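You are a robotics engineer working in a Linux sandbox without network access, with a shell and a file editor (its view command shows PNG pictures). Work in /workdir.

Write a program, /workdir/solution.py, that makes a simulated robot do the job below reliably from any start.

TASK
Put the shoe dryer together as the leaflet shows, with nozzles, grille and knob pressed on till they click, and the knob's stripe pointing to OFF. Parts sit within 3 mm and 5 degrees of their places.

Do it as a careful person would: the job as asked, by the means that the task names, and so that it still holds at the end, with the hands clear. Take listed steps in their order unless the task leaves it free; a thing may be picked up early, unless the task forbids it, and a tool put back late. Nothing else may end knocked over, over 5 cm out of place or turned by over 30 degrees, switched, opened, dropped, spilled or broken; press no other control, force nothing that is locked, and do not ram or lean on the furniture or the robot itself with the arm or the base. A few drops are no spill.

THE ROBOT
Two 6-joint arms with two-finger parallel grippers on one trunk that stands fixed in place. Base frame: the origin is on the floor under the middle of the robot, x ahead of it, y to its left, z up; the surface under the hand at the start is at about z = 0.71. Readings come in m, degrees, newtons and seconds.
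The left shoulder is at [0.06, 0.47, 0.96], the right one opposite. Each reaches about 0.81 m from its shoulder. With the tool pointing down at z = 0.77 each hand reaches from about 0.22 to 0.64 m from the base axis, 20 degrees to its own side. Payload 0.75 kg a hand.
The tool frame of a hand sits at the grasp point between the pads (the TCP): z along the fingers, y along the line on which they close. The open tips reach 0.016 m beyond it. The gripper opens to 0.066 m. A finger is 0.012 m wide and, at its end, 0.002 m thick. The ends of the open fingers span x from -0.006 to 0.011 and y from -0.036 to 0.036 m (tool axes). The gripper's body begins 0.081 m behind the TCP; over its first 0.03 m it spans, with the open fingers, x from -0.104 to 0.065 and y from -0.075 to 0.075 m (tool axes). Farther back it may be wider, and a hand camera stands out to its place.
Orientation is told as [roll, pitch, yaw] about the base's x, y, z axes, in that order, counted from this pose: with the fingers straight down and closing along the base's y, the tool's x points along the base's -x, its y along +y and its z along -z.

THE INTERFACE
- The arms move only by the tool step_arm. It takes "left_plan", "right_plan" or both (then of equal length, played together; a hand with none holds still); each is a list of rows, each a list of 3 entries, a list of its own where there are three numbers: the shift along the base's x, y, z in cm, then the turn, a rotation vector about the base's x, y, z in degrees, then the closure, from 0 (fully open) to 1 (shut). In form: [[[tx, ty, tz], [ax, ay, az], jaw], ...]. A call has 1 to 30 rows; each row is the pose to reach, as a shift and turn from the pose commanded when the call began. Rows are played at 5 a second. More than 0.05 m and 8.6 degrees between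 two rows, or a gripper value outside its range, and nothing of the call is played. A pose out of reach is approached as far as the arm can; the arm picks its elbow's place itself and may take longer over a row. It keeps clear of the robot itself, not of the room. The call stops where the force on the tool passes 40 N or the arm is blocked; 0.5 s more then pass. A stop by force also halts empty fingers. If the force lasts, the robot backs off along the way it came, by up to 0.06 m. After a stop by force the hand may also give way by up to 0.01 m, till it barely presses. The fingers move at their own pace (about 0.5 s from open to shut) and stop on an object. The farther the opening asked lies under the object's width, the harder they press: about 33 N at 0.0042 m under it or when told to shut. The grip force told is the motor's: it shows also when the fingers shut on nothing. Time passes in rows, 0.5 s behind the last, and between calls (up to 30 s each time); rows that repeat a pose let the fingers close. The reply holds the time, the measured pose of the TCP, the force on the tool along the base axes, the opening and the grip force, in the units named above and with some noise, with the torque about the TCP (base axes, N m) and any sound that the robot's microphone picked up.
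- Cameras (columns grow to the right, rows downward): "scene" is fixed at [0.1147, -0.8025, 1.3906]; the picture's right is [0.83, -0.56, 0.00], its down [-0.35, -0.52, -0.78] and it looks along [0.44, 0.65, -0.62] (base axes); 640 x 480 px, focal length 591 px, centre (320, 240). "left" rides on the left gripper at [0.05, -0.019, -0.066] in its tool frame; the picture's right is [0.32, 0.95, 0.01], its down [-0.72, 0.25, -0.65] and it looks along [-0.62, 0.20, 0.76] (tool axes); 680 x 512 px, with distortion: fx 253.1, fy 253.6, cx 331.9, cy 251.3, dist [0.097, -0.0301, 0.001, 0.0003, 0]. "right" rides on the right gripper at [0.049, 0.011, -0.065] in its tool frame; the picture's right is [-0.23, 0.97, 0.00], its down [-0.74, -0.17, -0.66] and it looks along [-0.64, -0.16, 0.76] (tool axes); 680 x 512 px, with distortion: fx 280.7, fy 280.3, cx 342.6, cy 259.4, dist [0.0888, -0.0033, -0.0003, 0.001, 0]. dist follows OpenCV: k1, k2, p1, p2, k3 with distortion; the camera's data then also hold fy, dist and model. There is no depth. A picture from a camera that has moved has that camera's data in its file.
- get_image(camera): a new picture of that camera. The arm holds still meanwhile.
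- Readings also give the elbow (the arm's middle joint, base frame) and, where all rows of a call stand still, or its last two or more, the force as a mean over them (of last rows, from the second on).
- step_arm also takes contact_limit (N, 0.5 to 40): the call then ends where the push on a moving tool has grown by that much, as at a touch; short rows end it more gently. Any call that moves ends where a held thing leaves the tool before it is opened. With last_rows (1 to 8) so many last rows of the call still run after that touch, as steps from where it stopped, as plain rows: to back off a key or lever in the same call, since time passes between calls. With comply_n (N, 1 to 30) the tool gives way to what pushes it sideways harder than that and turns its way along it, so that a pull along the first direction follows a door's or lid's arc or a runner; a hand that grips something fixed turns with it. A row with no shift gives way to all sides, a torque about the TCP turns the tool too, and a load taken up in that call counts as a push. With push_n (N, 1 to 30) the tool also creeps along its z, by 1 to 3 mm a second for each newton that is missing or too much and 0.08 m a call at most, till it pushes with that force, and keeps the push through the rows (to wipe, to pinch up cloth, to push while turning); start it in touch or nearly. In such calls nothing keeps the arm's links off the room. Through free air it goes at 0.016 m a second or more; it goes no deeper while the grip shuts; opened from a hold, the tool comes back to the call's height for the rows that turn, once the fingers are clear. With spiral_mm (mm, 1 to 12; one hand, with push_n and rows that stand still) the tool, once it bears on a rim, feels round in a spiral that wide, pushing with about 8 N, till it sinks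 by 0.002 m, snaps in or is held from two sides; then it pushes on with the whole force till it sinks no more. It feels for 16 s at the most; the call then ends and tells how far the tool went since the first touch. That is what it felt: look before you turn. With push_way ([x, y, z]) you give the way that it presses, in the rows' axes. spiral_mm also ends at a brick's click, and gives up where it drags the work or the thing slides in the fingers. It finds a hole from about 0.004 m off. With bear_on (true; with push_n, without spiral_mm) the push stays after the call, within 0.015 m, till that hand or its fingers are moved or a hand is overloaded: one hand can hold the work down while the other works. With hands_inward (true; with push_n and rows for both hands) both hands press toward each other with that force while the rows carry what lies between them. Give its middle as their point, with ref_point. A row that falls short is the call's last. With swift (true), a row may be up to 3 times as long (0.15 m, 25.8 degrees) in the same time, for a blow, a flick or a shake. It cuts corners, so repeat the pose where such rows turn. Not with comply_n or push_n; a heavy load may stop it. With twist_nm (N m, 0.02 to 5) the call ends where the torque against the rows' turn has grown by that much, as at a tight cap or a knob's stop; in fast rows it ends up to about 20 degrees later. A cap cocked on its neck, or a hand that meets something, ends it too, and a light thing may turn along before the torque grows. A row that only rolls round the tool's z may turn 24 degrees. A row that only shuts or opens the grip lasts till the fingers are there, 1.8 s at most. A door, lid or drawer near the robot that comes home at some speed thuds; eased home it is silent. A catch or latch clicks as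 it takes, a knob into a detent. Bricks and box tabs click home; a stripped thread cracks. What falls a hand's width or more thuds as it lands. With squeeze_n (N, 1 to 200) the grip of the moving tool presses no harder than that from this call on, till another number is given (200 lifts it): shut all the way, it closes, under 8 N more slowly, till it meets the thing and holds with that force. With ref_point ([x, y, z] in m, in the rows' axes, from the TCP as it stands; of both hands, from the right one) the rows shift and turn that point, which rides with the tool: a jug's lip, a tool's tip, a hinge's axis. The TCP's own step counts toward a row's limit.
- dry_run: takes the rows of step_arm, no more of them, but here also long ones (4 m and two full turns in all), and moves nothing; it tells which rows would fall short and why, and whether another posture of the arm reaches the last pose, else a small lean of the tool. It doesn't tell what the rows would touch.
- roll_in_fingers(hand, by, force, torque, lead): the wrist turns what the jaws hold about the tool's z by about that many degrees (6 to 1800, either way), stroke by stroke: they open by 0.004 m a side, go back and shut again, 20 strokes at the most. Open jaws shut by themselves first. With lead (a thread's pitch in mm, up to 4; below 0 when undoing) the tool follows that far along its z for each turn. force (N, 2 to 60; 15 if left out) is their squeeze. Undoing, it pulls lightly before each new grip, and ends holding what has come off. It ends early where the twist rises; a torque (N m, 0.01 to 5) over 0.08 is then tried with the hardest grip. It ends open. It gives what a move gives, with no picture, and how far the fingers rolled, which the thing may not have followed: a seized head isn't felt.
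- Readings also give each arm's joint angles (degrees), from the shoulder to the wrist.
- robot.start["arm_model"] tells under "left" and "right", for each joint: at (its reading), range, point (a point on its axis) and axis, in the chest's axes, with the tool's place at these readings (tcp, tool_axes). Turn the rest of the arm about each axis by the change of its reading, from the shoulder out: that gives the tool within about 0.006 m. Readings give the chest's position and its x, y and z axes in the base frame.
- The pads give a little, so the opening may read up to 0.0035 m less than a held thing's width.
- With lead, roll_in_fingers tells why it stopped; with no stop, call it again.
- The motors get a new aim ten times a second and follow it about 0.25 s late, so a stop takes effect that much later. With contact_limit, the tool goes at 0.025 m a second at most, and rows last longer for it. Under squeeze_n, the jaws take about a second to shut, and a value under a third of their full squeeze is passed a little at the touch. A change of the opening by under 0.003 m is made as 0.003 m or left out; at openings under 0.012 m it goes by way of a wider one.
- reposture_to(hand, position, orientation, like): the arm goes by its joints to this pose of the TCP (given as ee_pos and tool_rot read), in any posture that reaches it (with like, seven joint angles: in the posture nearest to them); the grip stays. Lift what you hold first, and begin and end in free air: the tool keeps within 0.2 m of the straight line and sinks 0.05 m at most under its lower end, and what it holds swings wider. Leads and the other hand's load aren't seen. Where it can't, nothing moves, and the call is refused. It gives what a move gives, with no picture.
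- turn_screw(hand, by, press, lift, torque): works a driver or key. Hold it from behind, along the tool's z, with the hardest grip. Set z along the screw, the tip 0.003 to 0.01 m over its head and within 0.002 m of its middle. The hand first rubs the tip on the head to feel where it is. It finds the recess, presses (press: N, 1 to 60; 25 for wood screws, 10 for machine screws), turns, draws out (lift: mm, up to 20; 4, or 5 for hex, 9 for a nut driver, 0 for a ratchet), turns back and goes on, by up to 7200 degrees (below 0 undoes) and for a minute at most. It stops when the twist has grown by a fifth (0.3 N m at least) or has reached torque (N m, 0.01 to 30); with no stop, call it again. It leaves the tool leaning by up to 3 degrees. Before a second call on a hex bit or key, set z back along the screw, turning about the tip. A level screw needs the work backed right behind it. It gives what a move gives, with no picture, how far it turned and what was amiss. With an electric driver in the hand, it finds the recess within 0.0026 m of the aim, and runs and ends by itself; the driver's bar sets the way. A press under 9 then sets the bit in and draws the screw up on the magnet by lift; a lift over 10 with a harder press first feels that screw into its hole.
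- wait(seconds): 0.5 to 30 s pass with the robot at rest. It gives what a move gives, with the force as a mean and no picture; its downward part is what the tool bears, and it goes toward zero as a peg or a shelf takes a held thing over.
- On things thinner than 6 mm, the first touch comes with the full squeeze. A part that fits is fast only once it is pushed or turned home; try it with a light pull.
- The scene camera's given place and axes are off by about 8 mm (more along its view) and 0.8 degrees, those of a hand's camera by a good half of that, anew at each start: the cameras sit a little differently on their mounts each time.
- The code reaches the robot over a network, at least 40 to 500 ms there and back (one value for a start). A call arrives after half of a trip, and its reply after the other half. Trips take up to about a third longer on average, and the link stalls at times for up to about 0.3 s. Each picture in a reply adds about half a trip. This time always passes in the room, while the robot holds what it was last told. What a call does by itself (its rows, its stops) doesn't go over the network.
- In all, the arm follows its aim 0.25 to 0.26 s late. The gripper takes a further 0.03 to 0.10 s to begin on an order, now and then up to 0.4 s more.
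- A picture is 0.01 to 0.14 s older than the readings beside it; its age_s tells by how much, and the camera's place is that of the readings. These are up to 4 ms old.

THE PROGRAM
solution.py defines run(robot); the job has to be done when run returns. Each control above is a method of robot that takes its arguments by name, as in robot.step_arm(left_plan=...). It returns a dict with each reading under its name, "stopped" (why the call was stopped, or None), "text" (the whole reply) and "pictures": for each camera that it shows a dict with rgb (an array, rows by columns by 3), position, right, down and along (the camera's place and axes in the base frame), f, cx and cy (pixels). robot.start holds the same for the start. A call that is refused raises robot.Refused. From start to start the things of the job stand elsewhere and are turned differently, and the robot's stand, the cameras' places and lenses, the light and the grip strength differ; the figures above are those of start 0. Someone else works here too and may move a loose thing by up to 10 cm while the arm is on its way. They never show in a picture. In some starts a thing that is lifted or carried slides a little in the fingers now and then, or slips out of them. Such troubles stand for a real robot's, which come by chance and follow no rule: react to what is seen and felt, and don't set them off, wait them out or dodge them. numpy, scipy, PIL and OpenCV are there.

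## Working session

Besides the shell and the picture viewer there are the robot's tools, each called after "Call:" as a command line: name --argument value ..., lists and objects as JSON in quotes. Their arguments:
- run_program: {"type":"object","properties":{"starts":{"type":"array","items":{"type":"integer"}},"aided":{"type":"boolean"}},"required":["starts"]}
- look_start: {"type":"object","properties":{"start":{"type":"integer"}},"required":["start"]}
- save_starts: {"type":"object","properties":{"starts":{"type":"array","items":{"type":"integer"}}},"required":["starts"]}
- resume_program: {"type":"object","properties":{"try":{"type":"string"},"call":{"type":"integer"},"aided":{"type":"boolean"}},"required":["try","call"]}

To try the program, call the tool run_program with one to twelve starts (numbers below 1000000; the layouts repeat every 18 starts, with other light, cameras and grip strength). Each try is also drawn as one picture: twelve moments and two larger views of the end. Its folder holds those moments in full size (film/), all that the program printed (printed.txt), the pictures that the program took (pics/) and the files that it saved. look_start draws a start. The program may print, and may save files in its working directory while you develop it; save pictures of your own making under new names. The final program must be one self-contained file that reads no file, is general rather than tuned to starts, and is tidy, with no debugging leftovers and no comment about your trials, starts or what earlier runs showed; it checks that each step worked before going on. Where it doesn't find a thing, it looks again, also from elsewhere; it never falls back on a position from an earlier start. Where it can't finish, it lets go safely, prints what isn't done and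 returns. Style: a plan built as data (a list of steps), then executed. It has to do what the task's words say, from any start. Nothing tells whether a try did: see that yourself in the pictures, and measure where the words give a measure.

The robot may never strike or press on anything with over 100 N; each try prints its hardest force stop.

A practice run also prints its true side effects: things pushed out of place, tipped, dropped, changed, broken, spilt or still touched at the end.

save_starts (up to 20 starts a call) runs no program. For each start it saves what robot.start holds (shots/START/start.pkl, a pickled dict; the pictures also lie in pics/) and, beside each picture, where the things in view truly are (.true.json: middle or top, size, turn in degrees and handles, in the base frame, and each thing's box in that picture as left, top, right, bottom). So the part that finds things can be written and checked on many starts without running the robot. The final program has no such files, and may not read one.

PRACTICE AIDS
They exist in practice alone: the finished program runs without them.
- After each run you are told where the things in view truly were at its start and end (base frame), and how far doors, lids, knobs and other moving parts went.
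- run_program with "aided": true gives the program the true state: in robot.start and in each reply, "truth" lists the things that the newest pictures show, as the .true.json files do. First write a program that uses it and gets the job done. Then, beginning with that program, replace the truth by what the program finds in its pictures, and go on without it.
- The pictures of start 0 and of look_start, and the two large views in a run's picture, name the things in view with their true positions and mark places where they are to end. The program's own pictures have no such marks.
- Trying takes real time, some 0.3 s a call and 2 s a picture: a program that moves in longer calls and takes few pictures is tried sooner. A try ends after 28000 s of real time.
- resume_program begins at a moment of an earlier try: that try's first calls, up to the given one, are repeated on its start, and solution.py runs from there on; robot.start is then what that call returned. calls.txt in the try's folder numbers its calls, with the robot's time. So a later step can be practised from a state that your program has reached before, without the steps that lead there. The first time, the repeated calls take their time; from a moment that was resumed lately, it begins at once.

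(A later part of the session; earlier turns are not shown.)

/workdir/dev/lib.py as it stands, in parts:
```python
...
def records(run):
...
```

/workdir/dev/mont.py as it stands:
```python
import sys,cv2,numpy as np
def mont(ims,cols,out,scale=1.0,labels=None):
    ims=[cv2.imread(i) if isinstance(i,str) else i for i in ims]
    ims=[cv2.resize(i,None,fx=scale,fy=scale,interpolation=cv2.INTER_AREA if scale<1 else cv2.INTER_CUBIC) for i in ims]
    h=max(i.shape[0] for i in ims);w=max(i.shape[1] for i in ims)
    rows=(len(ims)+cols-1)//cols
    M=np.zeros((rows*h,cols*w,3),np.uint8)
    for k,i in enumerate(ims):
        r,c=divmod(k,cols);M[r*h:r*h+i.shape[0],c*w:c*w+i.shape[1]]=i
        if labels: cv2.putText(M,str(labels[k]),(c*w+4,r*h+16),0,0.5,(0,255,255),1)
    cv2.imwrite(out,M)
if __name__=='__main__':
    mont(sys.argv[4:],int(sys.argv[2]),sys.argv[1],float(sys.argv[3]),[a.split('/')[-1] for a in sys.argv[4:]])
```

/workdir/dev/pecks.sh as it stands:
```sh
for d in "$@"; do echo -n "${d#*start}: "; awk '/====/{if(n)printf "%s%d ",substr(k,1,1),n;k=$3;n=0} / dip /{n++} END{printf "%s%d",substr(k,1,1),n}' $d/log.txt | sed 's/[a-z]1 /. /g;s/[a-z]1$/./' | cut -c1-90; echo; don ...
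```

Call:
run_program --starts '[64,65,66,67,68,69,70,71,72,73,74,75]' --aided true

```text
start 64: the program ran to its end; ended at 1529 s after 681 calls; force stops 0; side effects: none; picture: runs/017_start64/film.png
truly, at the start (base frame, m): shoe dryer middle [0.435, -0.114, 0.748], turned -93.0 degrees; drip cup middle [0.35, 0.264, 0.723], turned 159.0 degrees; air pipe middle [0.522, 0.195, 0.772], turned -140.0 degrees; drip cup middle [0.447, 0.11, 0.723], turned -93.0 degrees; air pipe middle [0.527, 0.124, 0.772], turned 134.0 degrees; drip cup middle [0.371, -0.382, 0.723], turned 41.0 degrees; air pipe middle [0.559, -0.323, 0.772], turned -45.0 degrees; drip cup middle [0.446, -0.45, 0.723], turned 77.0 degrees; air pipe middle [0.53, -0.428, 0.772], turned 11.0 degrees; air filter middle [0.481, 0.247, 0.723], turned 19.0 degrees; scent cartridge middle [0.39, -0.267, 0.733], turned 126.0 degrees; air nozzle middle [0.424, 0.319, 0.724], turned -180.0 degrees; air nozzle middle [0.568, 0.093, 0.732], turned -104.0 degrees; air nozzle middle [0.226, -0.265, 0.724], turned 29.0 degrees; air nozzle middle [0.228, -0.437, 0.724], turned 91.0 degrees; filter grille middle [0.304, 0.117, 0.725], turned -93.0 degrees
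truly, at the end (base frame, m): shoe dryer middle [0.435, -0.114, 0.748], turned -93.0 degrees; drip cup middle [0.476, -0.086, 0.771], turned 109.0 degrees; air pipe middle [0.476, -0.086, 0.821], turned -83.0 degrees; drip cup middle [0.479, -0.026, 0.771], turned -171.0 degrees; air pipe middle [0.479, -0.025, 0.821], turned 93.0 degrees; drip cup middle [0.47, -0.207, 0.771], turned 68.0 degrees; air pipe middle [0.473, -0.146, 0.821], turned -28.0 degrees; drip cup middle [0.472, -0.147, 0.771], turned 150.0 degrees; air pipe middle [0.47, -0.206, 0.821], turned 44.0 degrees; air filter middle [0.4, -0.039, 0.771], turned 67.0 degrees; scent cartridge middle [0.396, -0.112, 0.782], turned -92.0 degrees; air nozzle middle [0.476, -0.086, 0.889], turned 167.0 degrees; air nozzle middle [0.479, -0.025, 0.889], turned 87.0 degrees; air nozzle middle [0.47, -0.207, 0.889], turned -67.0 degrees; air nozzle middle [0.473, -0.146, 0.889], turned -87.0 degrees; filter grille middle [0.4, -0.039, 0.773], turned -149.0 degrees
The shoe dryer is assembled.
cpu 129 s, calls 681

start 65: the program ran to its end; ended at 1297 s after 633 calls; force stops 0; side effects: none; picture: runs/017_start65/film.png
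truly, at the start (base frame, m): shoe dryer middle [0.426, -0.169, 0.761], turned -93.0 degrees; drip cup middle [0.448, 0.163, 0.736], turned -37.0 degrees; air pipe middle [0.516, 0.183, 0.786], turned -32.0 degrees; drip cup middle [0.44, 0.056, 0.736], turned -93.0 degrees; air pipe middle [0.519, 0.04, 0.786], turned 84.0 degrees; drip cup middle [0.284, -0.34, 0.736], turned 69.0 degrees; air pipe middle [0.48, -0.432, 0.786], turned 69.0 degrees; drip cup middle [0.419, -0.516, 0.736], turned -116.0 degrees; air pipe middle [0.496, -0.541, 0.786], turned 34.0 degrees; air filter middle [0.369, 0.198, 0.737], turned -68.0 degrees; scent cartridge middle [0.396, -0.308, 0.739], turned -180.0 degrees; air nozzle middle [0.291, 0.353, 0.738], turned -97.0 degrees; air nozzle middle [0.364, 0.061, 0.751], turned -93.0 degrees; air nozzle middle [0.425, -0.409, 0.746], turned -58.0 degrees; air nozzle middle [0.321, -0.41, 0.746], turned 29.0 degrees; filter grille middle [0.294, 0.065, 0.739], turned -93.0 degrees
truly, at the end (base frame, m): shoe dryer middle [0.425, -0.169, 0.761], turned -93.0 degrees; drip cup middle [0.47, -0.08, 0.785], turned -122.0 degrees; air pipe middle [0.47, -0.08, 0.835], turned -93.0 degrees; drip cup middle [0.459, -0.263, 0.785], turned -110.0 degrees; air pipe middle [0.467, -0.141, 0.835], turned 53.0 degrees; drip cup middle [0.462, -0.202, 0.785], turned 83.0 degrees; air pipe middle [0.463, -0.202, 0.835], turned 92.0 degrees; drip cup middle [0.465, -0.141, 0.785], turned 11.0 degrees; air pipe middle [0.46, -0.263, 0.835], turned 79.0 degrees; air filter middle [0.389, -0.093, 0.786], turned -164.0 degrees; scent cartridge middle [0.386, -0.167, 0.796], turned -94.0 degrees; air nozzle middle [0.47, -0.08, 0.905], turned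 149.0 degrees; air nozzle middle [0.46, -0.263, 0.904], turned -125.0 degrees; air nozzle middle [0.467, -0.141, 0.904], turned 149.0 degrees; air nozzle middle [0.463, -0.202, 0.904], turned 143.0 degrees; filter grille middle [0.39, -0.093, 0.788], turned -92.0 degrees
The shoe dryer is assembled.
cpu 111 s, calls 633

start 66: the program ran to its end; ended at 1509 s after 642 calls; force stops 0; side effects: none; picture: runs/017_start66/film.png
truly, at the start (base frame, m): shoe dryer middle [0.478, 0.05, 0.752], turned -87.0 degrees; drip cup middle [0.467, 0.348, 0.727], turned 87.0 degrees; air pipe middle [0.548, 0.374, 0.777], turned 107.0 degrees; drip cup middle [0.467, 0.273, 0.727], turned -87.0 degrees; air pipe middle [0.538, 0.278, 0.777], turned 138.0 degrees; drip cup middle [0.37, -0.22, 0.727], turned -72.0 degrees; air pipe middle [0.543, -0.15, 0.777], turned -118.0 degrees; drip cup middle [0.494, -0.298, 0.727], turned 173.0 degrees; air pipe middle [0.596, -0.245, 0.777], turned 91.0 degrees; air filter middle [0.327, 0.443, 0.728], turned 84.0 degrees; scent cartridge middle [0.313, -0.254, 0.73], turned -83.0 degrees; air nozzle middle [0.361, 0.419, 0.737], turned -124.0 degrees; air nozzle middle [0.395, 0.27, 0.742], turned -87.0 degrees; air nozzle middle [0.311, -0.086, 0.729], turned -47.0 degrees; air nozzle middle [0.48, -0.139, 0.737], turned -145.0 degrees; filter grille middle [0.329, 0.266, 0.73], turned -87.0 degrees
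truly, at the end (base frame, m): shoe dryer middle [0.478, 0.05, 0.752], turned -87.0 degrees; drip cup middle [0.515, 0.082, 0.775], turned -34.0 degrees; air pipe middle [0.513, 0.142, 0.824], turned 83.0 degrees; drip cup middle [0.513, 0.142, 0.775], turned 6.0 degrees; air pipe middle [0.516, 0.082, 0.824], turned 128.0 degrees; drip cup middle [0.521, -0.037, 0.775], turned 125.0 degrees; air pipe middle [0.518, 0.022, 0.824], turned -142.0 degrees; drip cup middle [0.518, 0.023, 0.775], turned 107.0 degrees; air pipe middle [0.521, -0.038, 0.824], turned 97.0 degrees; air filter middle [0.437, 0.12, 0.776], turned 59.0 degrees; scent cartridge middle [0.44, 0.048, 0.786], turned 93.0 degrees; air nozzle middle [0.518, 0.022, 0.892], turned 173.0 degrees; air nozzle middle [0.513, 0.142, 0.892], turned -171.0 degrees; air nozzle middle [0.516, 0.082, 0.892], turned -156.0 degrees; air nozzle middle [0.521, -0.038, 0.892], turned -76.0 degrees; filter grille middle [0.437, 0.121, 0.778], turned -108.0 degrees
The shoe dryer is assembled.
cpu 115 s, calls 642

start 67: the program ran to its end; ended at 1414 s after 669 calls; force stops 0; side effects: none; picture: runs/017_start67/film.png
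truly, at the start (base frame, m): shoe dryer middle [0.484, -0.053, 0.745], turned -85.0 degrees; drip cup middle [0.374, 0.367, 0.711], turned 17.0 degrees; air pipe middle [0.518, 0.276, 0.77], turned -85.0 degrees; drip cup middle [0.464, 0.173, 0.719], turned -85.0 degrees; air pipe middle [0.552, 0.187, 0.77], turned -131.0 degrees; drip cup middle [0.5, -0.299, 0.719], turned 165.0 degrees; air pipe middle [0.57, -0.308, 0.77], turned 28.0 degrees; drip cup middle [0.439, -0.381, 0.719], turned 0.0 degrees; air pipe middle [0.601, -0.381, 0.77], turned 84.0 degrees; air filter middle [0.32, 0.233, 0.719], turned 15.0 degrees; scent cartridge middle [0.511, -0.208, 0.722], turned 175.0 degrees; air nozzle middle [0.414, 0.248, 0.729], turned 150.0 degrees; air nozzle middle [0.395, 0.168, 0.734], turned -85.0 degrees; air nozzle middle [0.284, -0.379, 0.721], turned 46.0 degrees; air nozzle middle [0.383, -0.39, 0.729], turned -53.0 degrees; filter grille middle [0.332, 0.163, 0.721], turned -85.0 degrees
truly, at the end (base frame, m): shoe dryer middle [0.484, -0.053, 0.745], turned -85.0 degrees; drip cup middle [0.521, -0.02, 0.769], turned 79.0 degrees; air pipe middle [0.521, -0.019, 0.82], turned -58.0 degrees; drip cup middle [0.517, 0.042, 0.769], turned -159.0 degrees; air pipe middle [0.516, 0.042, 0.82], turned -140.0 degrees; drip cup middle [0.527, -0.081, 0.769], turned -102.0 degrees; air pipe middle [0.527, -0.081, 0.82], turned 49.0 degrees; drip cup middle [0.531, -0.143, 0.769], turned 91.0 degrees; air pipe middle [0.531, -0.142, 0.82], turned 111.0 degrees; air filter middle [0.439, 0.017, 0.77], turned 105.0 degrees; scent cartridge middle [0.445, -0.057, 0.78], turned 95.0 degrees; air nozzle middle [0.522, -0.019, 0.889], turned 136.0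 degrees; air nozzle middle [0.516, 0.042, 0.89], turned -27.0 degrees; air nozzle middle [0.531, -0.142, 0.889], turned 26.0 degrees; air nozzle middle [0.527, -0.08, 0.889], turned -175.0 degrees; filter grille middle [0.438, 0.018, 0.772], turned -161.0 degrees
Setback: the knob is no longer where it was
The shoe dryer is assembled.
cpu 141 s, calls 669

start 68: the program ran to its end; ended at 1412 s after 662 calls; force stops 0; side effects: none; picture: runs/017_start68/film.png
truly, at the start (base frame, m): shoe dryer middle [0.485, -0.021, 0.752], turned -90.0 degrees; drip cup middle [0.403, 0.287, 0.728], turned 91.0 degrees; air pipe middle [0.571, 0.294, 0.777], turned -21.0 degrees; drip cup middle [0.486, 0.204, 0.728], turned -90.0 degrees; air pipe middle [0.566, 0.225, 0.777], turned -35.0 degrees; drip cup middle [0.483, -0.286, 0.728], turned -44.0 degrees; air pipe middle [0.6, -0.262, 0.777], turned 155.0 degrees; drip cup middle [0.354, -0.244, 0.728], turned -144.0 degrees; air pipe middle [0.561, -0.361, 0.777], turned 21.0 degrees; air filter middle [0.314, 0.29, 0.728], turned 61.0 degrees; scent cartridge middle [0.519, -0.381, 0.738], turned -173.0 degrees; air nozzle middle [0.402, 0.429, 0.729], turned 31.0 degrees; air nozzle middle [0.409, 0.204, 0.742], turned -90.0 degrees; air nozzle middle [0.43, -0.204, 0.737], turned 43.0 degrees; air nozzle middle [0.375, -0.297, 0.737], turned -57.0 degrees; filter grille middle [0.34, 0.204, 0.73], turned -90.0 degrees
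truly, at the end (base frame, m): shoe dryer middle [0.485, -0.021, 0.752], turned -90.0 degrees; drip cup middle [0.523, 0.009, 0.775], turned 127.0 degrees; air pipe middle [0.523, 0.069, 0.824], turned -44.0 degrees; drip cup middle [0.523, 0.069, 0.775], turned -150.0 degrees; air pipe middle [0.523, 0.009, 0.824], turned -81.0 degrees; drip cup middle [0.524, -0.111, 0.775], turned -77.0 degrees; air pipe middle [0.524, -0.051, 0.824], turned 159.0 degrees; drip cup middle [0.524, -0.051, 0.775], turned -24.0 degrees; air pipe middle [0.524, -0.11, 0.824], turned 48.0 degrees; air filter middle [0.446, 0.052, 0.776], turned 170.0 degrees; scent cartridge middle [0.446, -0.021, 0.786], turned -89.0 degrees; air nozzle middle [0.524, -0.051, 0.892], turned 169.0 degrees; air nozzle middle [0.523, 0.069, 0.892], turned -32.0 degrees; air nozzle middle [0.524, -0.109, 0.892], turned -82.0 degrees; air nozzle middle [0.523, 0.009, 0.892], turned 171.0 degrees; filter grille middle [0.446, 0.051, 0.778], turned -167.0 degrees
The shoe dryer is assembled.
cpu 132 s, calls 662

start 69: the program ran to its end; ended at 1594 s after 738 calls; force stops 0; side effects: none; picture: runs/017_start69/film.png
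truly, at the start (base frame, m): shoe dryer middle [0.54, -0.13, 0.76], turned -92.0 degrees; drip cup middle [0.477, 0.223, 0.736], turned -164.0 degrees; air pipe middle [0.574, 0.197, 0.785], turned 156.0 degrees; drip cup middle [0.498, 0.1, 0.736], turned -89.0 degrees; air pipe middle [0.563, 0.104, 0.785], turned -71.0 degrees; drip cup middle [0.354, -0.284, 0.732], turned 45.0 degrees; air pipe middle [0.582, -0.32, 0.785], turned -112.0 degrees; drip cup middle [0.323, -0.372, 0.733], turned 50.0 degrees; air pipe middle [0.602, -0.466, 0.785], turned -60.0 degrees; air filter middle [0.308, 0.167, 0.733], turned 26.0 degrees; scent cartridge middle [0.391, -0.426, 0.746], turned 49.0 degrees; air nozzle middle [0.424, 0.339, 0.737], turned 159.0 degrees; air nozzle middle [0.424, 0.099, 0.75], turned -89.0 degrees; air nozzle middle [0.505, -0.376, 0.745], turned -102.0 degrees; air nozzle middle [0.444, -0.47, 0.745], turned 12.0 degrees; filter grille middle [0.356, 0.099, 0.738], turned -89.0 degrees
truly, at the end (base frame, m): shoe dryer middle [0.54, -0.13, 0.76], turned -92.0 degrees; drip cup middle [0.578, -0.162, 0.784], turned 101.0 degrees; air pipe middle [0.578, -0.162, 0.833], turned 98.0 degrees; drip cup middle [0.577, -0.222, 0.784], turned 107.0 degrees; air pipe middle [0.582, -0.041, 0.833], turned -145.0 degrees; drip cup middle [0.58, -0.101, 0.784], turned -34.0 degrees; air pipe middle [0.579, -0.101, 0.833], turned -66.0 degrees; drip cup middle [0.582, -0.04, 0.784], turned -85.0 degrees; air pipe middle [0.576, -0.222, 0.833], turned -35.0 degrees; air filter middle [0.504, -0.057, 0.784], turned 156.0 degrees; scent cartridge middle [0.501, -0.129, 0.795], turned -91.0 degrees; air nozzle middle [0.582, -0.041, 0.901], turned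 108.0 degrees; air nozzle middle [0.58, -0.101, 0.902], turned -99.0 degrees; air nozzle middle [0.578, -0.162, 0.902], turned -80.0 degrees; air nozzle middle [0.576, -0.222, 0.901], turned -131.0 degrees; filter grille middle [0.503, -0.056, 0.786], turned 164.0 degrees
Setback: the grille is no longer where it was
The shoe dryer is assembled.
cpu 122 s, calls 738

start 70: the program ran to its end; ended at 1587 s after 708 calls; force stops 0; side effects: none; picture: runs/017_start70/film.png
truly, at the start (base frame, m): shoe dryer middle [0.504, -0.163, 0.753], turned -84.0 degrees; drip cup middle [0.453, 0.259, 0.725], turned 12.0 degrees; air pipe middle [0.562, 0.169, 0.777], turned 116.0 degrees; drip cup middle [0.482, 0.058, 0.729], turned -84.0 degrees; air pipe middle [0.579, 0.072, 0.777], turned -167.0 degrees; drip cup middle [0.377, -0.493, 0.729], turned -35.0 degrees; air pipe middle [0.613, -0.367, 0.777], turned -145.0 degrees; drip cup middle [0.528, -0.546, 0.729], turned 136.0 degrees; air pipe middle [0.628, -0.526, 0.777], turned 63.0 degrees; air filter middle [0.325, 0.231, 0.727], turned -21.0 degrees; scent cartridge middle [0.378, -0.379, 0.739], turned 82.0 degrees; air nozzle middle [0.366, 0.119, 0.738], turned -13.0 degrees; air nozzle middle [0.406, 0.05, 0.743], turned -84.0 degrees; air nozzle middle [0.528, -0.388, 0.738], turned 99.0 degrees; air nozzle middle [0.449, -0.312, 0.731], turned 146.0 degrees; filter grille middle [0.336, 0.043, 0.731], turned -84.0 degrees
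truly, at the end (base frame, m): shoe dryer middle [0.504, -0.163, 0.753], turned -84.0 degrees; drip cup middle [0.533, -0.071, 0.776], turned -139.0 degrees; air pipe middle [0.533, -0.071, 0.825], turned 44.0 degrees; drip cup middle [0.546, -0.188, 0.776], turned -143.0 degrees; air pipe middle [0.546, -0.188, 0.825], turned 147.0 degrees; drip cup middle [0.552, -0.247, 0.776], turned 70.0 degrees; air pipe middle [0.552, -0.247, 0.825], turned -130.0 degrees; drip cup middle [0.539, -0.13, 0.776], turned 156.0 degrees; air pipe middle [0.539, -0.13, 0.825], turned 107.0 degrees; air filter middle [0.458, -0.096, 0.777], turned 162.0 degrees; scent cartridge middle [0.466, -0.168, 0.787], turned 96.0 degrees; air nozzle middle [0.533, -0.071, 0.892], turned 155.0 degrees; air nozzle middle [0.539, -0.13, 0.892], turned -65.0 degrees; air nozzle middle [0.546, -0.188, 0.892], turned 159.0 degrees; air nozzle middle [0.552, -0.247, 0.892], turned 177.0 degrees; filter grille middle [0.459, -0.096, 0.779], turned -95.0 degrees
The shoe dryer is assembled.
cpu 118 s, calls 708

start 71: the program ran to its end; ended at 1608 s after 752 calls; force stops 0; side effects: none; picture: runs/017_start71/film.png
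truly, at the start (base frame, m): shoe dryer middle [0.466, -0.021, 0.752], turned -83.0 degrees; drip cup middle [0.268, 0.383, 0.723], turned 5.0 degrees; air pipe middle [0.512, 0.306, 0.776], turned 141.0 degrees; drip cup middle [0.44, 0.203, 0.727], turned -83.0 degrees; air pipe middle [0.513, 0.211, 0.776], turned 162.0 degrees; drip cup middle [0.515, -0.267, 0.727], turned 106.0 degrees; air pipe middle [0.628, -0.255, 0.776], turned -80.0 degrees; drip cup middle [0.488, -0.358, 0.727], turned 65.0 degrees; air pipe middle [0.581, -0.379, 0.776], turned 47.0 degrees; air filter middle [0.44, 0.35, 0.728], turned 46.0 degrees; scent cartridge middle [0.384, -0.192, 0.738], turned -157.0 degrees; air nozzle middle [0.336, 0.36, 0.737], turned -149.0 degrees; air nozzle middle [0.366, 0.194, 0.741], turned -83.0 degrees; air nozzle middle [0.351, -0.353, 0.737], turned -37.0 degrees; air nozzle middle [0.504, -0.195, 0.737], turned -133.0 degrees; filter grille middle [0.298, 0.186, 0.729], turned -83.0 degrees
truly, at the end (base frame, m): shoe dryer middle [0.466, -0.021, 0.752], turned -83.0 degrees; drip cup middle [0.501, 0.014, 0.775], turned 148.0 degrees; air pipe middle [0.494, 0.073, 0.824], turned 122.0 degrees; drip cup middle [0.495, 0.072, 0.775], turned -89.0 degrees; air pipe middle [0.501, 0.013, 0.824], turned 124.0 degrees; drip cup middle [0.508, -0.045, 0.775], turned 104.0 degrees; air pipe middle [0.508, -0.046, 0.824], turned -60.0 degrees; drip cup middle [0.515, -0.105, 0.775], turned 154.0 degrees; air pipe middle [0.515, -0.105, 0.824], turned 76.0 degrees; air filter middle [0.42, 0.046, 0.776], turned -9.0 degrees; scent cartridge middle [0.428, -0.025, 0.786], turned 98.0 degrees; air nozzle middle [0.494, 0.073, 0.892], turned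 93.0 degrees; air nozzle middle [0.502, 0.014, 0.892], turned 34.0 degrees; air nozzle middle [0.507, -0.045, 0.892], turned 174.0 degrees; air nozzle middle [0.515, -0.105, 0.892], turned -94.0 degrees; filter grille middle [0.419, 0.046, 0.778], turned -49.0 degrees
The shoe dryer is assembled.
cpu 139 s, calls 752

start 72: the program ran to its end; ended at 1591 s after 670 calls; force stops 0; side effects: none; picture: runs/017_start72/film.png
truly, at the start (base frame, m): shoe dryer middle [0.504, -0.095, 0.751], turned -97.0 degrees; drip cup middle [0.449, 0.268, 0.726], turned -179.0 degrees; air pipe middle [0.61, 0.242, 0.775], turned 161.0 degrees; drip cup middle [0.53, 0.129, 0.726], turned -97.0 degrees; air pipe middle [0.608, 0.137, 0.775], turned -27.0 degrees; drip cup middle [0.386, -0.299, 0.726], turned 83.0 degrees; air pipe middle [0.529, -0.303, 0.775], turned 141.0 degrees; drip cup middle [0.421, -0.433, 0.726], turned -29.0 degrees; air pipe middle [0.5, -0.446, 0.775], turned -88.0 degrees; air filter middle [0.5, 0.382, 0.719], turned 154.0 degrees; scent cartridge middle [0.325, -0.299, 0.737], turned -166.0 degrees; air nozzle middle [0.366, 0.3, 0.728], turned 84.0 degrees; air nozzle middle [0.462, 0.137, 0.74], turned -97.0 degrees; air nozzle middle [0.37, -0.401, 0.736], turned -171.0 degrees; air nozzle middle [0.303, -0.389, 0.736], turned 25.0 degrees; filter grille middle [0.4, 0.145, 0.729], turned -97.0 degrees
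truly, at the end (base frame, m): shoe dryer middle [0.504, -0.095, 0.751], turned -97.0 degrees; drip cup middle [0.553, -0.012, 0.773], turned 106.0 degrees; air pipe middle [0.546, -0.071, 0.822], turned 98.0 degrees; drip cup middle [0.539, -0.129, 0.773], turned -139.0 degrees; air pipe middle [0.553, -0.012, 0.822], turned -71.0 degrees; drip cup middle [0.532, -0.187, 0.773], turned 70.0 degrees; air pipe middle [0.538, -0.129, 0.822], turned 151.0 degrees; drip cup middle [0.546, -0.07, 0.773], turned 82.0 degrees; air pipe middle [0.531, -0.187, 0.822], turned -54.0 degrees; air filter middle [0.475, -0.019, 0.774], turned -125.0 degrees; scent cartridge middle [0.466, -0.091, 0.784], turned 83.0 degrees; air nozzle middle [0.545, -0.07, 0.888], turned 161.0 degrees; air nozzle middle [0.553, -0.012, 0.888], turned -34.0 degrees; air nozzle middle [0.531, -0.187, 0.888], turned -108.0 degrees; air nozzle middle [0.538, -0.129, 0.888], turned -178.0 degrees; filter grille middle [0.475, -0.02, 0.776], turned -167.0 degrees
The shoe dryer is assembled.
cpu 106 s, calls 670

start 73: the program ran to its end; ended at 1383 s after 651 calls; force stops 0; side effects: none; picture: runs/017_start73/film.png
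truly, at the start (base frame, m): shoe dryer middle [0.47, 0.004, 0.746], turned -88.0 degrees; drip cup middle [0.46, 0.356, 0.722], turned -60.0 degrees; air pipe middle [0.534, 0.363, 0.77], turned -117.0 degrees; drip cup middle [0.462, 0.23, 0.722], turned -88.0 degrees; air pipe middle [0.526, 0.208, 0.77], turned 97.0 degrees; drip cup middle [0.491, -0.17, 0.722], turned -173.0 degrees; air pipe middle [0.543, -0.219, 0.77], turned 87.0 degrees; drip cup middle [0.448, -0.243, 0.722], turned 22.0 degrees; air pipe middle [0.58, -0.294, 0.77], turned -121.0 degrees; air filter middle [0.455, 0.415, 0.719], turned 34.0 degrees; scent cartridge middle [0.363, -0.29, 0.732], turned 120.0 degrees; air nozzle middle [0.327, 0.453, 0.723], turned -44.0 degrees; air nozzle middle [0.392, 0.228, 0.736], turned -88.0 degrees; air nozzle middle [0.342, -0.128, 0.723], turned -9.0 degrees; air nozzle middle [0.366, -0.353, 0.731], turned -146.0 degrees; filter grille middle [0.328, 0.225, 0.724], turned -88.0 degrees
truly, at the end (base frame, m): shoe dryer middle [0.47, 0.004, 0.746], turned -88.0 degrees; drip cup middle [0.506, 0.092, 0.769], turned -147.0 degrees; air pipe middle [0.505, 0.093, 0.817], turned -144.0 degrees; drip cup middle [0.507, 0.035, 0.769], turned -167.0 degrees; air pipe middle [0.507, 0.034, 0.817], turned 57.0 degrees; drip cup middle [0.511, -0.084, 0.769], turned -12.0 degrees; air pipe middle [0.511, -0.083, 0.817], turned 102.0 degrees; drip cup middle [0.51, -0.025, 0.769], turned -20.0 degrees; air pipe middle [0.509, -0.024, 0.817], turned -119.0 degrees; air filter middle [0.43, 0.073, 0.769], turned -46.0 degrees; scent cartridge middle [0.432, 0.002, 0.779], turned -88.0 degrees; air nozzle middle [0.506, 0.093, 0.883], turned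 70.0 degrees; air nozzle middle [0.511, -0.083, 0.883], turned -59.0 degrees; air nozzle middle [0.509, -0.024, 0.883], turned -92.0 degrees; air nozzle middle [0.507, 0.034, 0.883], turned -136.0 degrees; filter grille middle [0.43, 0.073, 0.771], turned -101.0 degrees
The shoe dryer is assembled.
cpu 116 s, calls 651

start 74: the program ran to its end; ended at 1418 s after 660 calls; force stops 0; side effects: none; picture: runs/017_start74/film.png
truly, at the start (base frame, m): shoe dryer middle [0.515, -0.08, 0.753], turned -86.0 degrees; drip cup middle [0.468, 0.257, 0.729], turned -69.0 degrees; air pipe middle [0.567, 0.286, 0.776], turned 53.0 degrees; drip cup middle [0.499, 0.147, 0.729], turned -86.0 degrees; air pipe middle [0.582, 0.164, 0.776], turned 134.0 degrees; drip cup middle [0.463, -0.325, 0.729], turned -115.0 degrees; air pipe middle [0.608, -0.299, 0.776], turned -117.0 degrees; drip cup middle [0.337, -0.214, 0.721], turned -80.0 degrees; air pipe middle [0.638, -0.38, 0.776], turned 148.0 degrees; air filter middle [0.4, 0.218, 0.729], turned -166.0 degrees; scent cartridge middle [0.356, -0.37, 0.735], turned -164.0 degrees; air nozzle middle [0.405, 0.294, 0.738], turned -171.0 degrees; air nozzle middle [0.428, 0.142, 0.743], turned -86.0 degrees; air nozzle middle [0.479, -0.225, 0.73], turned -7.0 degrees; air nozzle middle [0.454, -0.419, 0.738], turned 0.0 degrees; filter grille middle [0.362, 0.137, 0.731], turned -86.0 degrees
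truly, at the end (base frame, m): shoe dryer middle [0.515, -0.08, 0.753], turned -86.0 degrees; drip cup middle [0.554, -0.107, 0.775], turned -86.0 degrees; air pipe middle [0.55, -0.049, 0.823], turned -40.0 degrees; drip cup middle [0.545, 0.009, 0.775], turned -162.0 degrees; air pipe middle [0.546, 0.009, 0.823], turned 89.0 degrees; drip cup middle [0.557, -0.164, 0.775], turned -56.0 degrees; air pipe middle [0.558, -0.164, 0.823], turned -104.0 degrees; drip cup middle [0.55, -0.049, 0.775], turned -164.0 degrees; air pipe middle [0.554, -0.106, 0.823], turned 171.0 degrees; air filter middle [0.473, -0.014, 0.776], turned 50.0 degrees; scent cartridge middle [0.477, -0.084, 0.786], turned 94.0 degrees; air nozzle middle [0.55, -0.05, 0.888], turned 113.0 degrees; air nozzle middle [0.546, 0.009, 0.888], turned -3.0 degrees; air nozzle middle [0.558, -0.164, 0.888], turned -93.0 degrees; air nozzle middle [0.554, -0.106, 0.888], turned -165.0 degrees; filter grille middle [0.473, -0.013, 0.778], turned -140.0 degrees
Setback: no drip cup within reach was found
The shoe dryer is assembled.
cpu 143 s, calls 660

start 75: the program ran to its end; ended at 1321 s after 659 calls; force stops 0; side effects: none; picture: runs/017_start75/film.png
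truly, at the start (base frame, m): shoe dryer middle [0.478, -0.035, 0.745], turned -89.0 degrees; drip cup middle [0.426, 0.271, 0.719], turned 23.0 degrees; air pipe middle [0.573, 0.303, 0.769], turned 153.0 degrees; drip cup middle [0.475, 0.188, 0.719], turned -89.0 degrees; air pipe middle [0.554, 0.2, 0.769], turned -129.0 degrees; drip cup middle [0.298, -0.208, 0.716], turned -164.0 degrees; air pipe middle [0.581, -0.265, 0.769], turned 89.0 degrees; drip cup middle [0.507, -0.345, 0.719], turned 64.0 degrees; air pipe middle [0.58, -0.376, 0.769], turned 164.0 degrees; air filter middle [0.332, 0.263, 0.719], turned -153.0 degrees; scent cartridge middle [0.277, -0.348, 0.71], turned 135.0 degrees; air nozzle middle [0.304, 0.334, 0.729], turned -153.0 degrees; air nozzle middle [0.401, 0.187, 0.734], turned -89.0 degrees; air nozzle middle [0.331, -0.293, 0.729], turned -5.0 degrees; air nozzle middle [0.408, -0.348, 0.729], turned -8.0 degrees; filter grille middle [0.334, 0.186, 0.721], turned -89.0 degrees
truly, at the end (base frame, m): shoe dryer middle [0.478, -0.035, 0.745], turned -89.0 degrees; drip cup middle [0.517, -0.004, 0.768], turned 89.0 degrees; air pipe middle [0.516, 0.058, 0.819], turned 153.0 degrees; drip cup middle [0.516, 0.057, 0.768], turned -162.0 degrees; air pipe middle [0.517, -0.003, 0.819], turned -117.0 degrees; drip cup middle [0.519, -0.064, 0.768], turned 79.0 degrees; air pipe middle [0.519, -0.125, 0.819], turned 102.0 degrees; drip cup middle [0.519, -0.125, 0.768], turned -178.0 degrees; air pipe middle [0.518, -0.064, 0.819], turned -170.0 degrees; air filter middle [0.438, 0.038, 0.769], turned 89.0 degrees; scent cartridge middle [0.438, -0.036, 0.779], turned -90.0 degrees; air nozzle middle [0.516, 0.058, 0.887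], turned 89.0 degrees; air nozzle middle [0.518, -0.065, 0.887], turned -149.0 degrees; air nozzle middle [0.517, -0.003, 0.887], turned 168.0 degrees; air nozzle middle [0.519, -0.126, 0.887], turned -90.0 degrees; filter grille middle [0.438, 0.039, 0.771], turned -158.0 degrees
The shoe dryer is assembled.
cpu 132 s, calls 659
```

```bash
cd /workdir; cp -r src dev/src_run017; bash dev/pecks.sh runs/017_*; grep -E "STUCK|TURN|DRAW|LOST| route " runs/017_*/log.txt | cut -c1-140; grep -h review runs/017_*/log.txt; grep -v -E "settle|push" runs/017_start74/log.txt | grep -B14 -A14 "no drip cup" | cut -c1-150
```

```text
64: . . k2 g2 . d2 d2 . . . . . . . . .

65: . . . . . d3 . . . . . . . . n2 .

66: . . . . d2 . . . . . . . . . . n2

67: . . . . . d2 . . . . . . . . . .

68: . . . . . . d2 . . . . . n2 n2 . .

69: . . . . . d2 . . . . . . . . n2 .

70: . . . . d4 . . . . . . . . n2 . .

71: . . . . d4 d2 . d2 . . . . n9 . . n2

72: . . . . . . . . . . . . . . . .

73: . . . . . . . . . . . . . . . .

74: . . . . . . . . . . . . . . . .

75: c3 . . . . . . . . . . . . . . .

runs/017_start64/log.txt:113 route 2.72 11
runs/017_start64/log.txt:115 route 2.29 18
runs/017_start64/log.txt:124 route 4.56 18
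runs/017_start64/log.txt:500 route 5.38 17
runs/017_start65/log.txt:468 route 5.74 13
runs/017_start66/log.txt:291 route 4.25 12
runs/017_start67/log.txt:144 LOST knob [ 31.09 -22.24  71.21] 0.04 82
runs/017_start67/log.txt:207 TURN -2.86
runs/017_start68/log.txt:74 route 2.29 6
runs/017_start69/log.txt:180 LOST grille [35.79  9.84 74.15] 0.01 279
runs/017_start69/log.txt:286 route 2.62 11
runs/017_start70/log.txt:203 TURN -2.91
runs/017_start71/log.txt:701 route 4.48 8
runs/017_start73/log.txt:300 route 3.45 12
runs/017_start73/log.txt:319 route 2.64 2
runs/017_start75/log.txt:360 route 3.65 9
678 review [0.53 0.47 0.47 0.54 0.58 0.61 0.63 0.65 0.00 0.53 0.71 0.70 0.66 0.66 0.71 0.67]
630 review [0.53 0.55 0.51 0.59 0.67 0.60 0.43 0.63 0.00 0.53 0.77 0.71 0.66 0.69 0.71 0.69]
639 review [0.57 0.59 0.58 0.63 0.58 0.60 0.60 0.62 0.00 0.60 0.77 0.72 0.77 0.72 0.71 0.76]
155 review [0.59 0.61]
666 review [0.64 0.65 0.70 0.55 0.62 0.52 0.67 0.51 0.00 0.56 0.78 0.71 0.68 0.63 0.71 0.68]
504 review [0.63 0.61 0.66 0.74 0.00 0.52 0.75 0.69 0.71 0.63 0.65 0.65]
659 review [0.41 0.42 0.55 0.52 0.53 0.62 0.46 0.59 0.00 0.42 0.66 0.61 0.57 0.62 0.58 0.61]
190 review [0.62 0.58 0.73]
735 review [0.65 0.59 0.71 0.53 0.73 0.60 0.66 0.65 0.00 0.60 0.68 0.72 0.66 0.71 0.72 0.80]
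705 review [0.56 0.67 0.58 0.62 0.73 0.62 0.57 0.62 0.00 0.48 0.74 0.71 0.75 0.71 0.68 0.72]
749 review [0.48 0.54 0.47 0.59 0.59 0.59 0.53 0.70 0.00 0.55 0.75 0.66 0.61 0.63 0.67 0.66]
666 review [0.62 0.58 0.64 0.57 0.61 0.70 0.64 0.63 0.00 0.60 0.78 0.73 0.73 0.71 0.74 0.74]
647 review [0.48 0.64 0.62 0.45 0.61 0.65 0.63 0.57 0.00 0.61 0.71 0.69 0.67 0.66 0.67 0.71]
345 review [0.00 0.60 0.77 0.73 0.73 0.76 0.72]
657 review [0.62 0.49 0.57 0.52 0.64 0.65 0.60 0.56 0.00 0.63 0.80 0.74 0.72 0.72 0.71 0.67]
655 review [0.57 0.60 0.51 0.60 0.54 0.52 0.43 0.52 0.00 0.55 0.68 0.58 0.65 0.59 0.64 0.63]
304 dryer 0.41 0.70 801
304 RESULT drip cup [ 0.62 -0.17  0.13] 0.67 0.67 [ 0.64 -0.15  1.06]
304 ==== drip cup right lean 18.00 cost 0.33 seat
308 examined [ 0.48 -0.20 -0.58] 0.46 0.45 0.77 353
310 seen [ 0.04 -0.04 -0.10] 0.55 0.73 207
312 seen [ 0.18  0.31 -0.03] 0.18 0.68 250
314 seen [-0.11 -0.25 -0.03] 0.33 0.58 304
315 closed 49.60 52.08
317 inhand [ 4.84  0.00 14.42] 0.52 0.54 0.24 [-0.16  0.92  0.53] 0.10 49.60 
319 dryer 0.47 0.73 377
321 inhand [ 3.84  0.31 14.18] 0.63 0.63 0.62 [0.15 0.03 0.25] 0.14 49.60 
323 dip 0 [ 0.53  0.02 -2.73]
333 dryer 0.42 0.60 869
333 RESULT drip cup [0.21 0.61 0.08] 0.83 0.85 [0.21 0.54 0.67]
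333 SETBACK no drip cup within reach was found
345 dryer 0.33 0.74 2026
345 review [0.00 0.60 0.77 0.73 0.73 0.76 0.72]
355 rated drip cup [0.56 0.56 0.44]
355 found drip cup [ 34.69 -21.15  72.55] 0 0.66
355 ==== drip cup right lean 30.00 cost 1.77 seat
359 examined [ 0.06  0.17 -0.14] 0.49 0.39 0.68 349
361 seen [ 0.08 -0.32  0.18] 0.62 0.66 199
363 seen [-0.21 -0.01  0.23] 0.24 0.58 239
365 seen [ 0.41  0.11 -0.03] 0.20 0.45 277
366 closed 50.70 52.08
368 inhand [ 3.45  0.00 13.62] 0.50 0.50 0.34 [-0.04 -0.03 -0.08] 0.18 50.70 
370 dryer 0.97 0.71 350
372 inhand [ 3.47  0.05 13.70] 0.59 0.61 0.59 [-0.14  0.17 -0.23] 1.25 50.70 
374 dip 0 [ 0.47 -1.05 -3.71]
```

View /workdir/runs/017_start74/film.png

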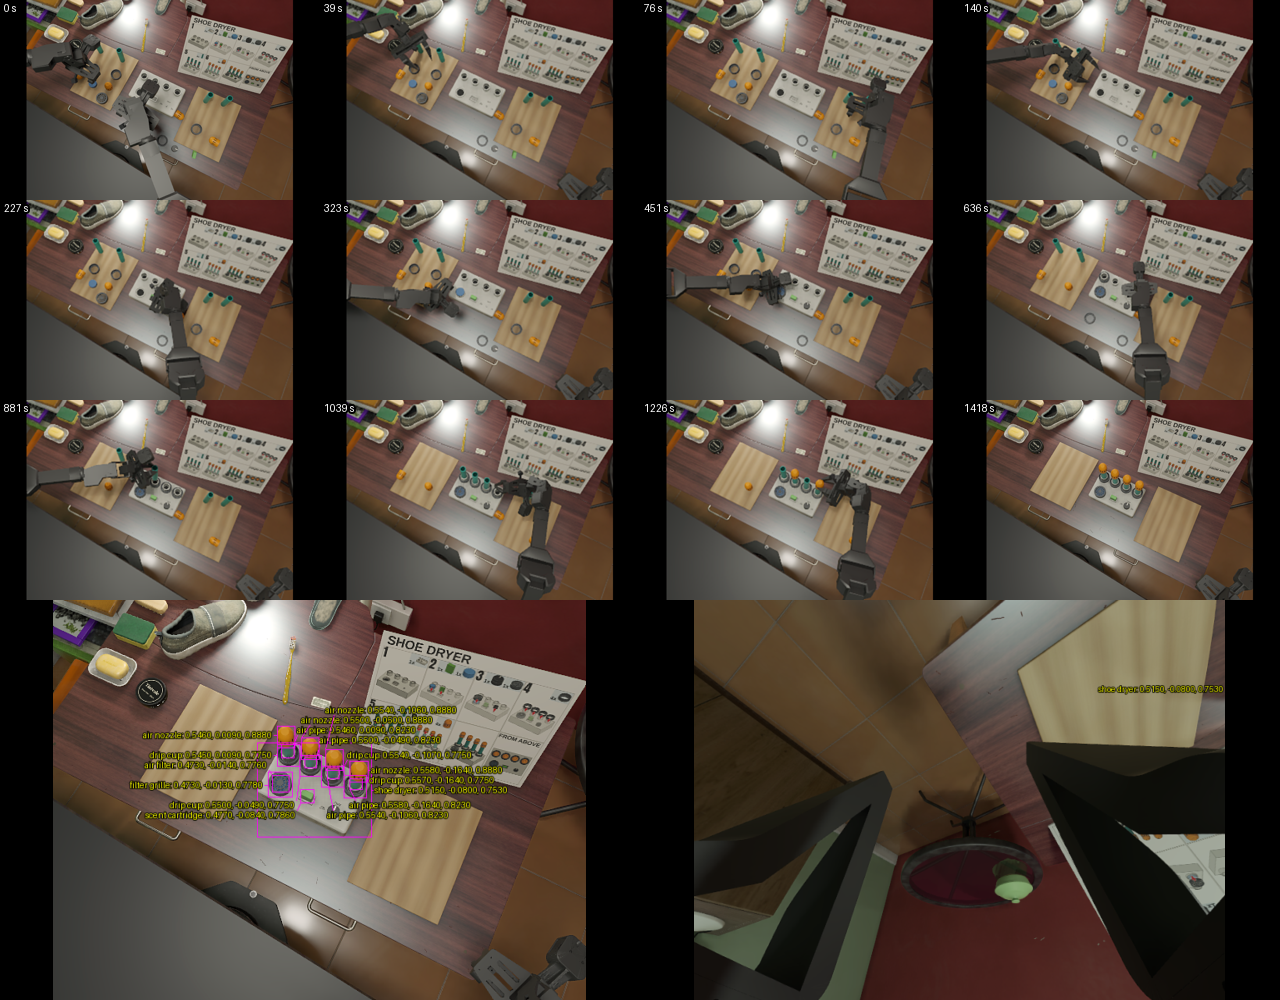

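```bash
cd /workdir && cat > dev/t_end.py <<'E'
from lib import *
# true end state from the last truth entries of an aided run
for run in sys.argv[1:]:
    R=records(os.path.basename(run));L={};last=[]
    for n,kw,r in R:
        if isinstance(r,dict) and r.get('truth'):
            for t in r['truth']: L[t['name']]=t
            if n=='get_image': last.append(r['truth'])
    d,k,c=L['shoe dryer'],L['timer knob'],L['scent cartridge'];key=[x for x in d if 'yaw' in x or 'turn' in x][0]
    print(os.path.basename(run),'knob turn',k[key]-d[key],'z %.0f'%((k['centre'][2]-d['centre'][2])*1e3),'cart',(c[key]-d[key]+90)%180-90,'max tilt',max(min(t['tilt'],180-t['tilt']) for T in last[-4:] for t in T if 'tilt' in t))
E
python dev/t_end.py runs/017_*; grep -v -E "rated" runs/017_start71/log.txt | awk '/==== nozzle/{n++} n==1' | grep -v -E "push (2|6) " | cut -c1-120 | head -70; python dev/t_hover.py runs/017_start71 | tail -20
```

```text
520 ==== nozzle left lean 90.00 cost 2.10 seat
526 examined [-0.67 -2.17  0.32] 0.57 89.72 0.54 157
528 seen [-0.50  0.29 -0.31] 0.50 0.50 83
530 seen [ 0.37 -0.20 -0.12] 0.54 0.52 103
531 settle [1.65 0.17 0.26] [-0.20  0.07 -0.28  0.13  0.13 -0.29]
532 settle [ 1.61 -0.25  0.25] [-0.10  0.02 -0.16 -0.09 -0.08  0.05]
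533 settle [ 0.05 -0.43 -0.15] [ 0.04  0.04 -0.04  0.06 -0.02  0.05]
534 seen [-0.17  0.07 -0.01] 0.15 0.46 126
535 closed 34.90 36.55
537 inhand [ 5.93  0.00 10.07] 0.51 0.49 0.50 [ 0.14 -0.02  0.09] 0.18 34.90 
540 dryer 0.34 0.63 201
542 inhand [5.79 0.04 9.99] 0.53 0.53 0.50 [-0.01 -0.03  0.16] 0.13 34.90 
543 settle [ 0.72  0.00 -0.27] [-0.04  0.07 -0.27 -0.23 -0.12  0.49]
544 dip 0 [ 1.55 -0.59 -0.12]
548 inhand [ 5.95  0.05 10.01] 0.47 0.49 0.41 [-0.09  0.06  0.22] 0.14 34.90 
549 settle [-2.51  0.93 -3.29] [-0.00 -0.01  0.56 -0.22 -0.02  0.17]
550 settle [ 0.30 -0.12  0.09] [ 0.01  0.03 -0.03  0.10 -0.00 -0.03]
551 dip 0.40 [ 1.86 -0.12  0.45]
554 push 11 [ 2.42 -0.00 12.91] [-6.9, 2.8, 15.6] 
556 inhand [6.16 0.14 9.96] 0.48 0.49 0.42 [ 0.11  0.06 -0.26] 0.07 34.90 
557 settle [ 1.20 -0.26  0.19] [-0.03  0.12 -0.40 -0.17 -0.08  0.22]
558 settle [ 0.67 -0.14 -0.62] [-0.02  0.12 -0.26 -0.18 -0.10  0.22]
559 dip 0.50 [ 0.84  0.94 -0.12]
562 push 11 [ 1.94 -1.12 12.64] [1.4, -0.6, 12.8] 
564 inhand [5.90 0.03 9.89] 0.53 0.55 0.51 [ 0.19 -0.15 -0.02] 0.17 34.90 
565 settle [ 1.71 -0.35  0.63] [-0.07  0.34 -0.69 -0.04  0.23  0.29]
566 settle [ 2.35 -0.51  0.11] [-0.04  0.35 -0.69  0.04  0.00  0.26]
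567 settle [ 0.97 -0.15 -0.63] [-0.03  0.21 -0.34 -0.11 -0.02  0.03]
568 settle [ 0.97 -0.16 -0.43] [-0.03  0.18 -0.34 -0.11 -0.02  0.03]
569 settle [ 0.95 -0.16 -0.22] [-0.04  0.21 -0.44 -0.20  0.04  0.11]
570 dip 0.50 [1.86 1.86 0.01]
573 push 11 [ 2.37 -0.65 12.55] [-8.0, 3.6, 16.2] 
575 inhand [ 5.88 -0.16 10.03] 0.47 0.49 0.32 [-0.00  0.03  0.06] 0.02 34.90 
576 settle [ 0.37  0.15 -0.91] [-0.00 -0.04  0.08 -0.05 -0.29  0.02]
577 dip 0.50 [ 0.06 -0.25 -0.42]
580 push 11 [ 1.91 -0.40 12.39] [-4.6, 2.1, 15.1] 
582 inhand [ 5.95 -0.15 10.00] 0.53 0.54 0.51 [-0.05  0.04  0.16] 0.02 34.90 
583 settle [ 0.03 -0.33  1.57] [ 0.02 -0.22 -0.11 -0.30 -0.14  0.29]
584 dip 0.50 [-2.27  1.95 -0.09]
587 push 11 [ 2.10 -1.16 12.56] [-7.1, 1.2, 16.1] 
589 inhand [ 6.11 -0.10  9.96] 0.50 0.52 0.41 [-0.12  0.08  0.17] 0.19 34.90 
590 settle [ 0.51 -0.23  0.47] [-0.00  0.03 -0.18 -0.06 -0.02  0.11]
591 dip 0.50 [ 3.01 -0.97  0.45]
594 push 11 [ 2.12 -0.46 13.21] [0.6, 1.4, 13.5] 
596 inhand [6.28 0.03 9.89] 0.50 0.54 0.46 [-0.06  0.26 -0.32] 0.23 34.90 
597 settle [-0.61  0.34  2.08] [-0.02 -0.37  0.18 -0.23 -0.01  0.16]
598 settle [-0.21 -0.06  1.58] [ 0.00 -0.23 -0.01 -0.22 -0.04  0.19]
599 dip 0.50 [ 1.47  3.79 -0.17]
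602 push 11 [ 1.69  0.10 12.52] [-6.4, 3.0, 15.7] 
604 inhand [5.96 0.10 9.63] 0.50 0.48 0.41 [ 0.15 -0.24  0.10] 0.01 34.90 
605 settle [1.50 0.72 0.84] [-0.13 -0.10 -0.21 -0.27 -0.20  0.45]
606 settle [1.39 0.82 0.64] [-0.14 -0.10 -0.18 -0.27 -0.19  0.46]
607 settle [0.48 0.00 0.04] [ 0.01 -0.10  0.06  0.01 -0.26  0.27]
608 dip 0.50 [-1.92  0.26 -2.31]
611 push 4 [2.33 0.02 7.65] [-5.9, 1.5, 9.5] 
612 push 9 [ 2.41 -0.08  5.05] [-4.9, 2.0, 11.9] 
613 push 14 [ 2.76 -0.16  3.94] [-1.6, 0.6, 16.4] 
614 push 18 [ 2.70 -0.17  3.55] [0.9, -0.9, 17.9] 
615 push 3 [ 2.86 -0.16  3.54] [-1.9, 0.8, 7.4] 
616 push 22 [ 2.81 -0.21 -0.94] [0.0, -1.1, 22.9] snap
617 push 0 [ 2.48 -0.20 -0.79] [-1.3, 0.5, 0.0] snap
624 dryer 0.11 0.57 731
624 RESULT nozzle [ 0.56 -0.05  0.09] 0.47 0.53 [ 0.65 -0.02  0.65]
017_start71 210 ==== drip cup left lean 24.00 cost 0.66 seat
     est [ 0.57  0.02] true [ 1.00  0.00] err [ 0.43 -0.02] tilt 0
     est [ 0.18 -0.83] true [ 1.00 -1.00] err [ 0.82 -0.17] tilt 1
     est [ 1.08  0.10] true [ 1.00  0.00] err [-0.08 -0.10] tilt 1
     est [ 0.54 -0.32] true [ 1.00 -1.00] err [ 0.46 -0.68] tilt 1
017_start71 520 ==== nozzle left lean 90.00 cost 2.10 seat
     est [ 0.19 -0.11] true [ 1.00  1.00] err [ 0.81  1.11] tilt 0
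     est [ 0.55 -0.40] true [ 1.00  0.00] err [ 0.45  0.40] tilt 0
     est [ 0.68  0.87] true [ 1.00  1.00] err [ 0.32  0.13] tilt 0
     est [-0.52  0.20] true [ 0.00  1.00] err [ 0.52  0.80] tilt 0
cartridge 1 err [ 1.63  1.63  1.63] tilt [ 1.00  1.00  1.00] pecks [ 1]
filter 1 err [ 0.37  0.37  0.37] tilt [ 2.00  2.00  2.00] pecks [ 1]
grille 1 err [ 0.79  0.79  0.79] tilt [ 0.00  0.00  0.00] pecks [ 1]
drip cup 4 err [ 0.61  1.01  1.10] tilt [ 0.00  0.70  1.00] pecks [ 1  2  0  1]
pipe 4 err [ 1.05  1.43  1.59] tilt [ 0.50  1.00  1.00] pecks [ 4]
nozzle 4 err [ 1.07  1.32  1.37] tilt [ 0.50  2.40  3.00] pecks [ 2  1  0  0  0  0  0  0  1]Traceback (most recent call last):
  File "/workdir/dev/t_end.py", line 9, in <module>
    d,k,c=L['shoe dryer'],L['timer knob'],L['scent cartridge'];key=[x for x in d if 'yaw' in x or 'turn' in x][0]
                          ~^^^^^^^^^^^^^^
KeyError: 'timer knob'
```

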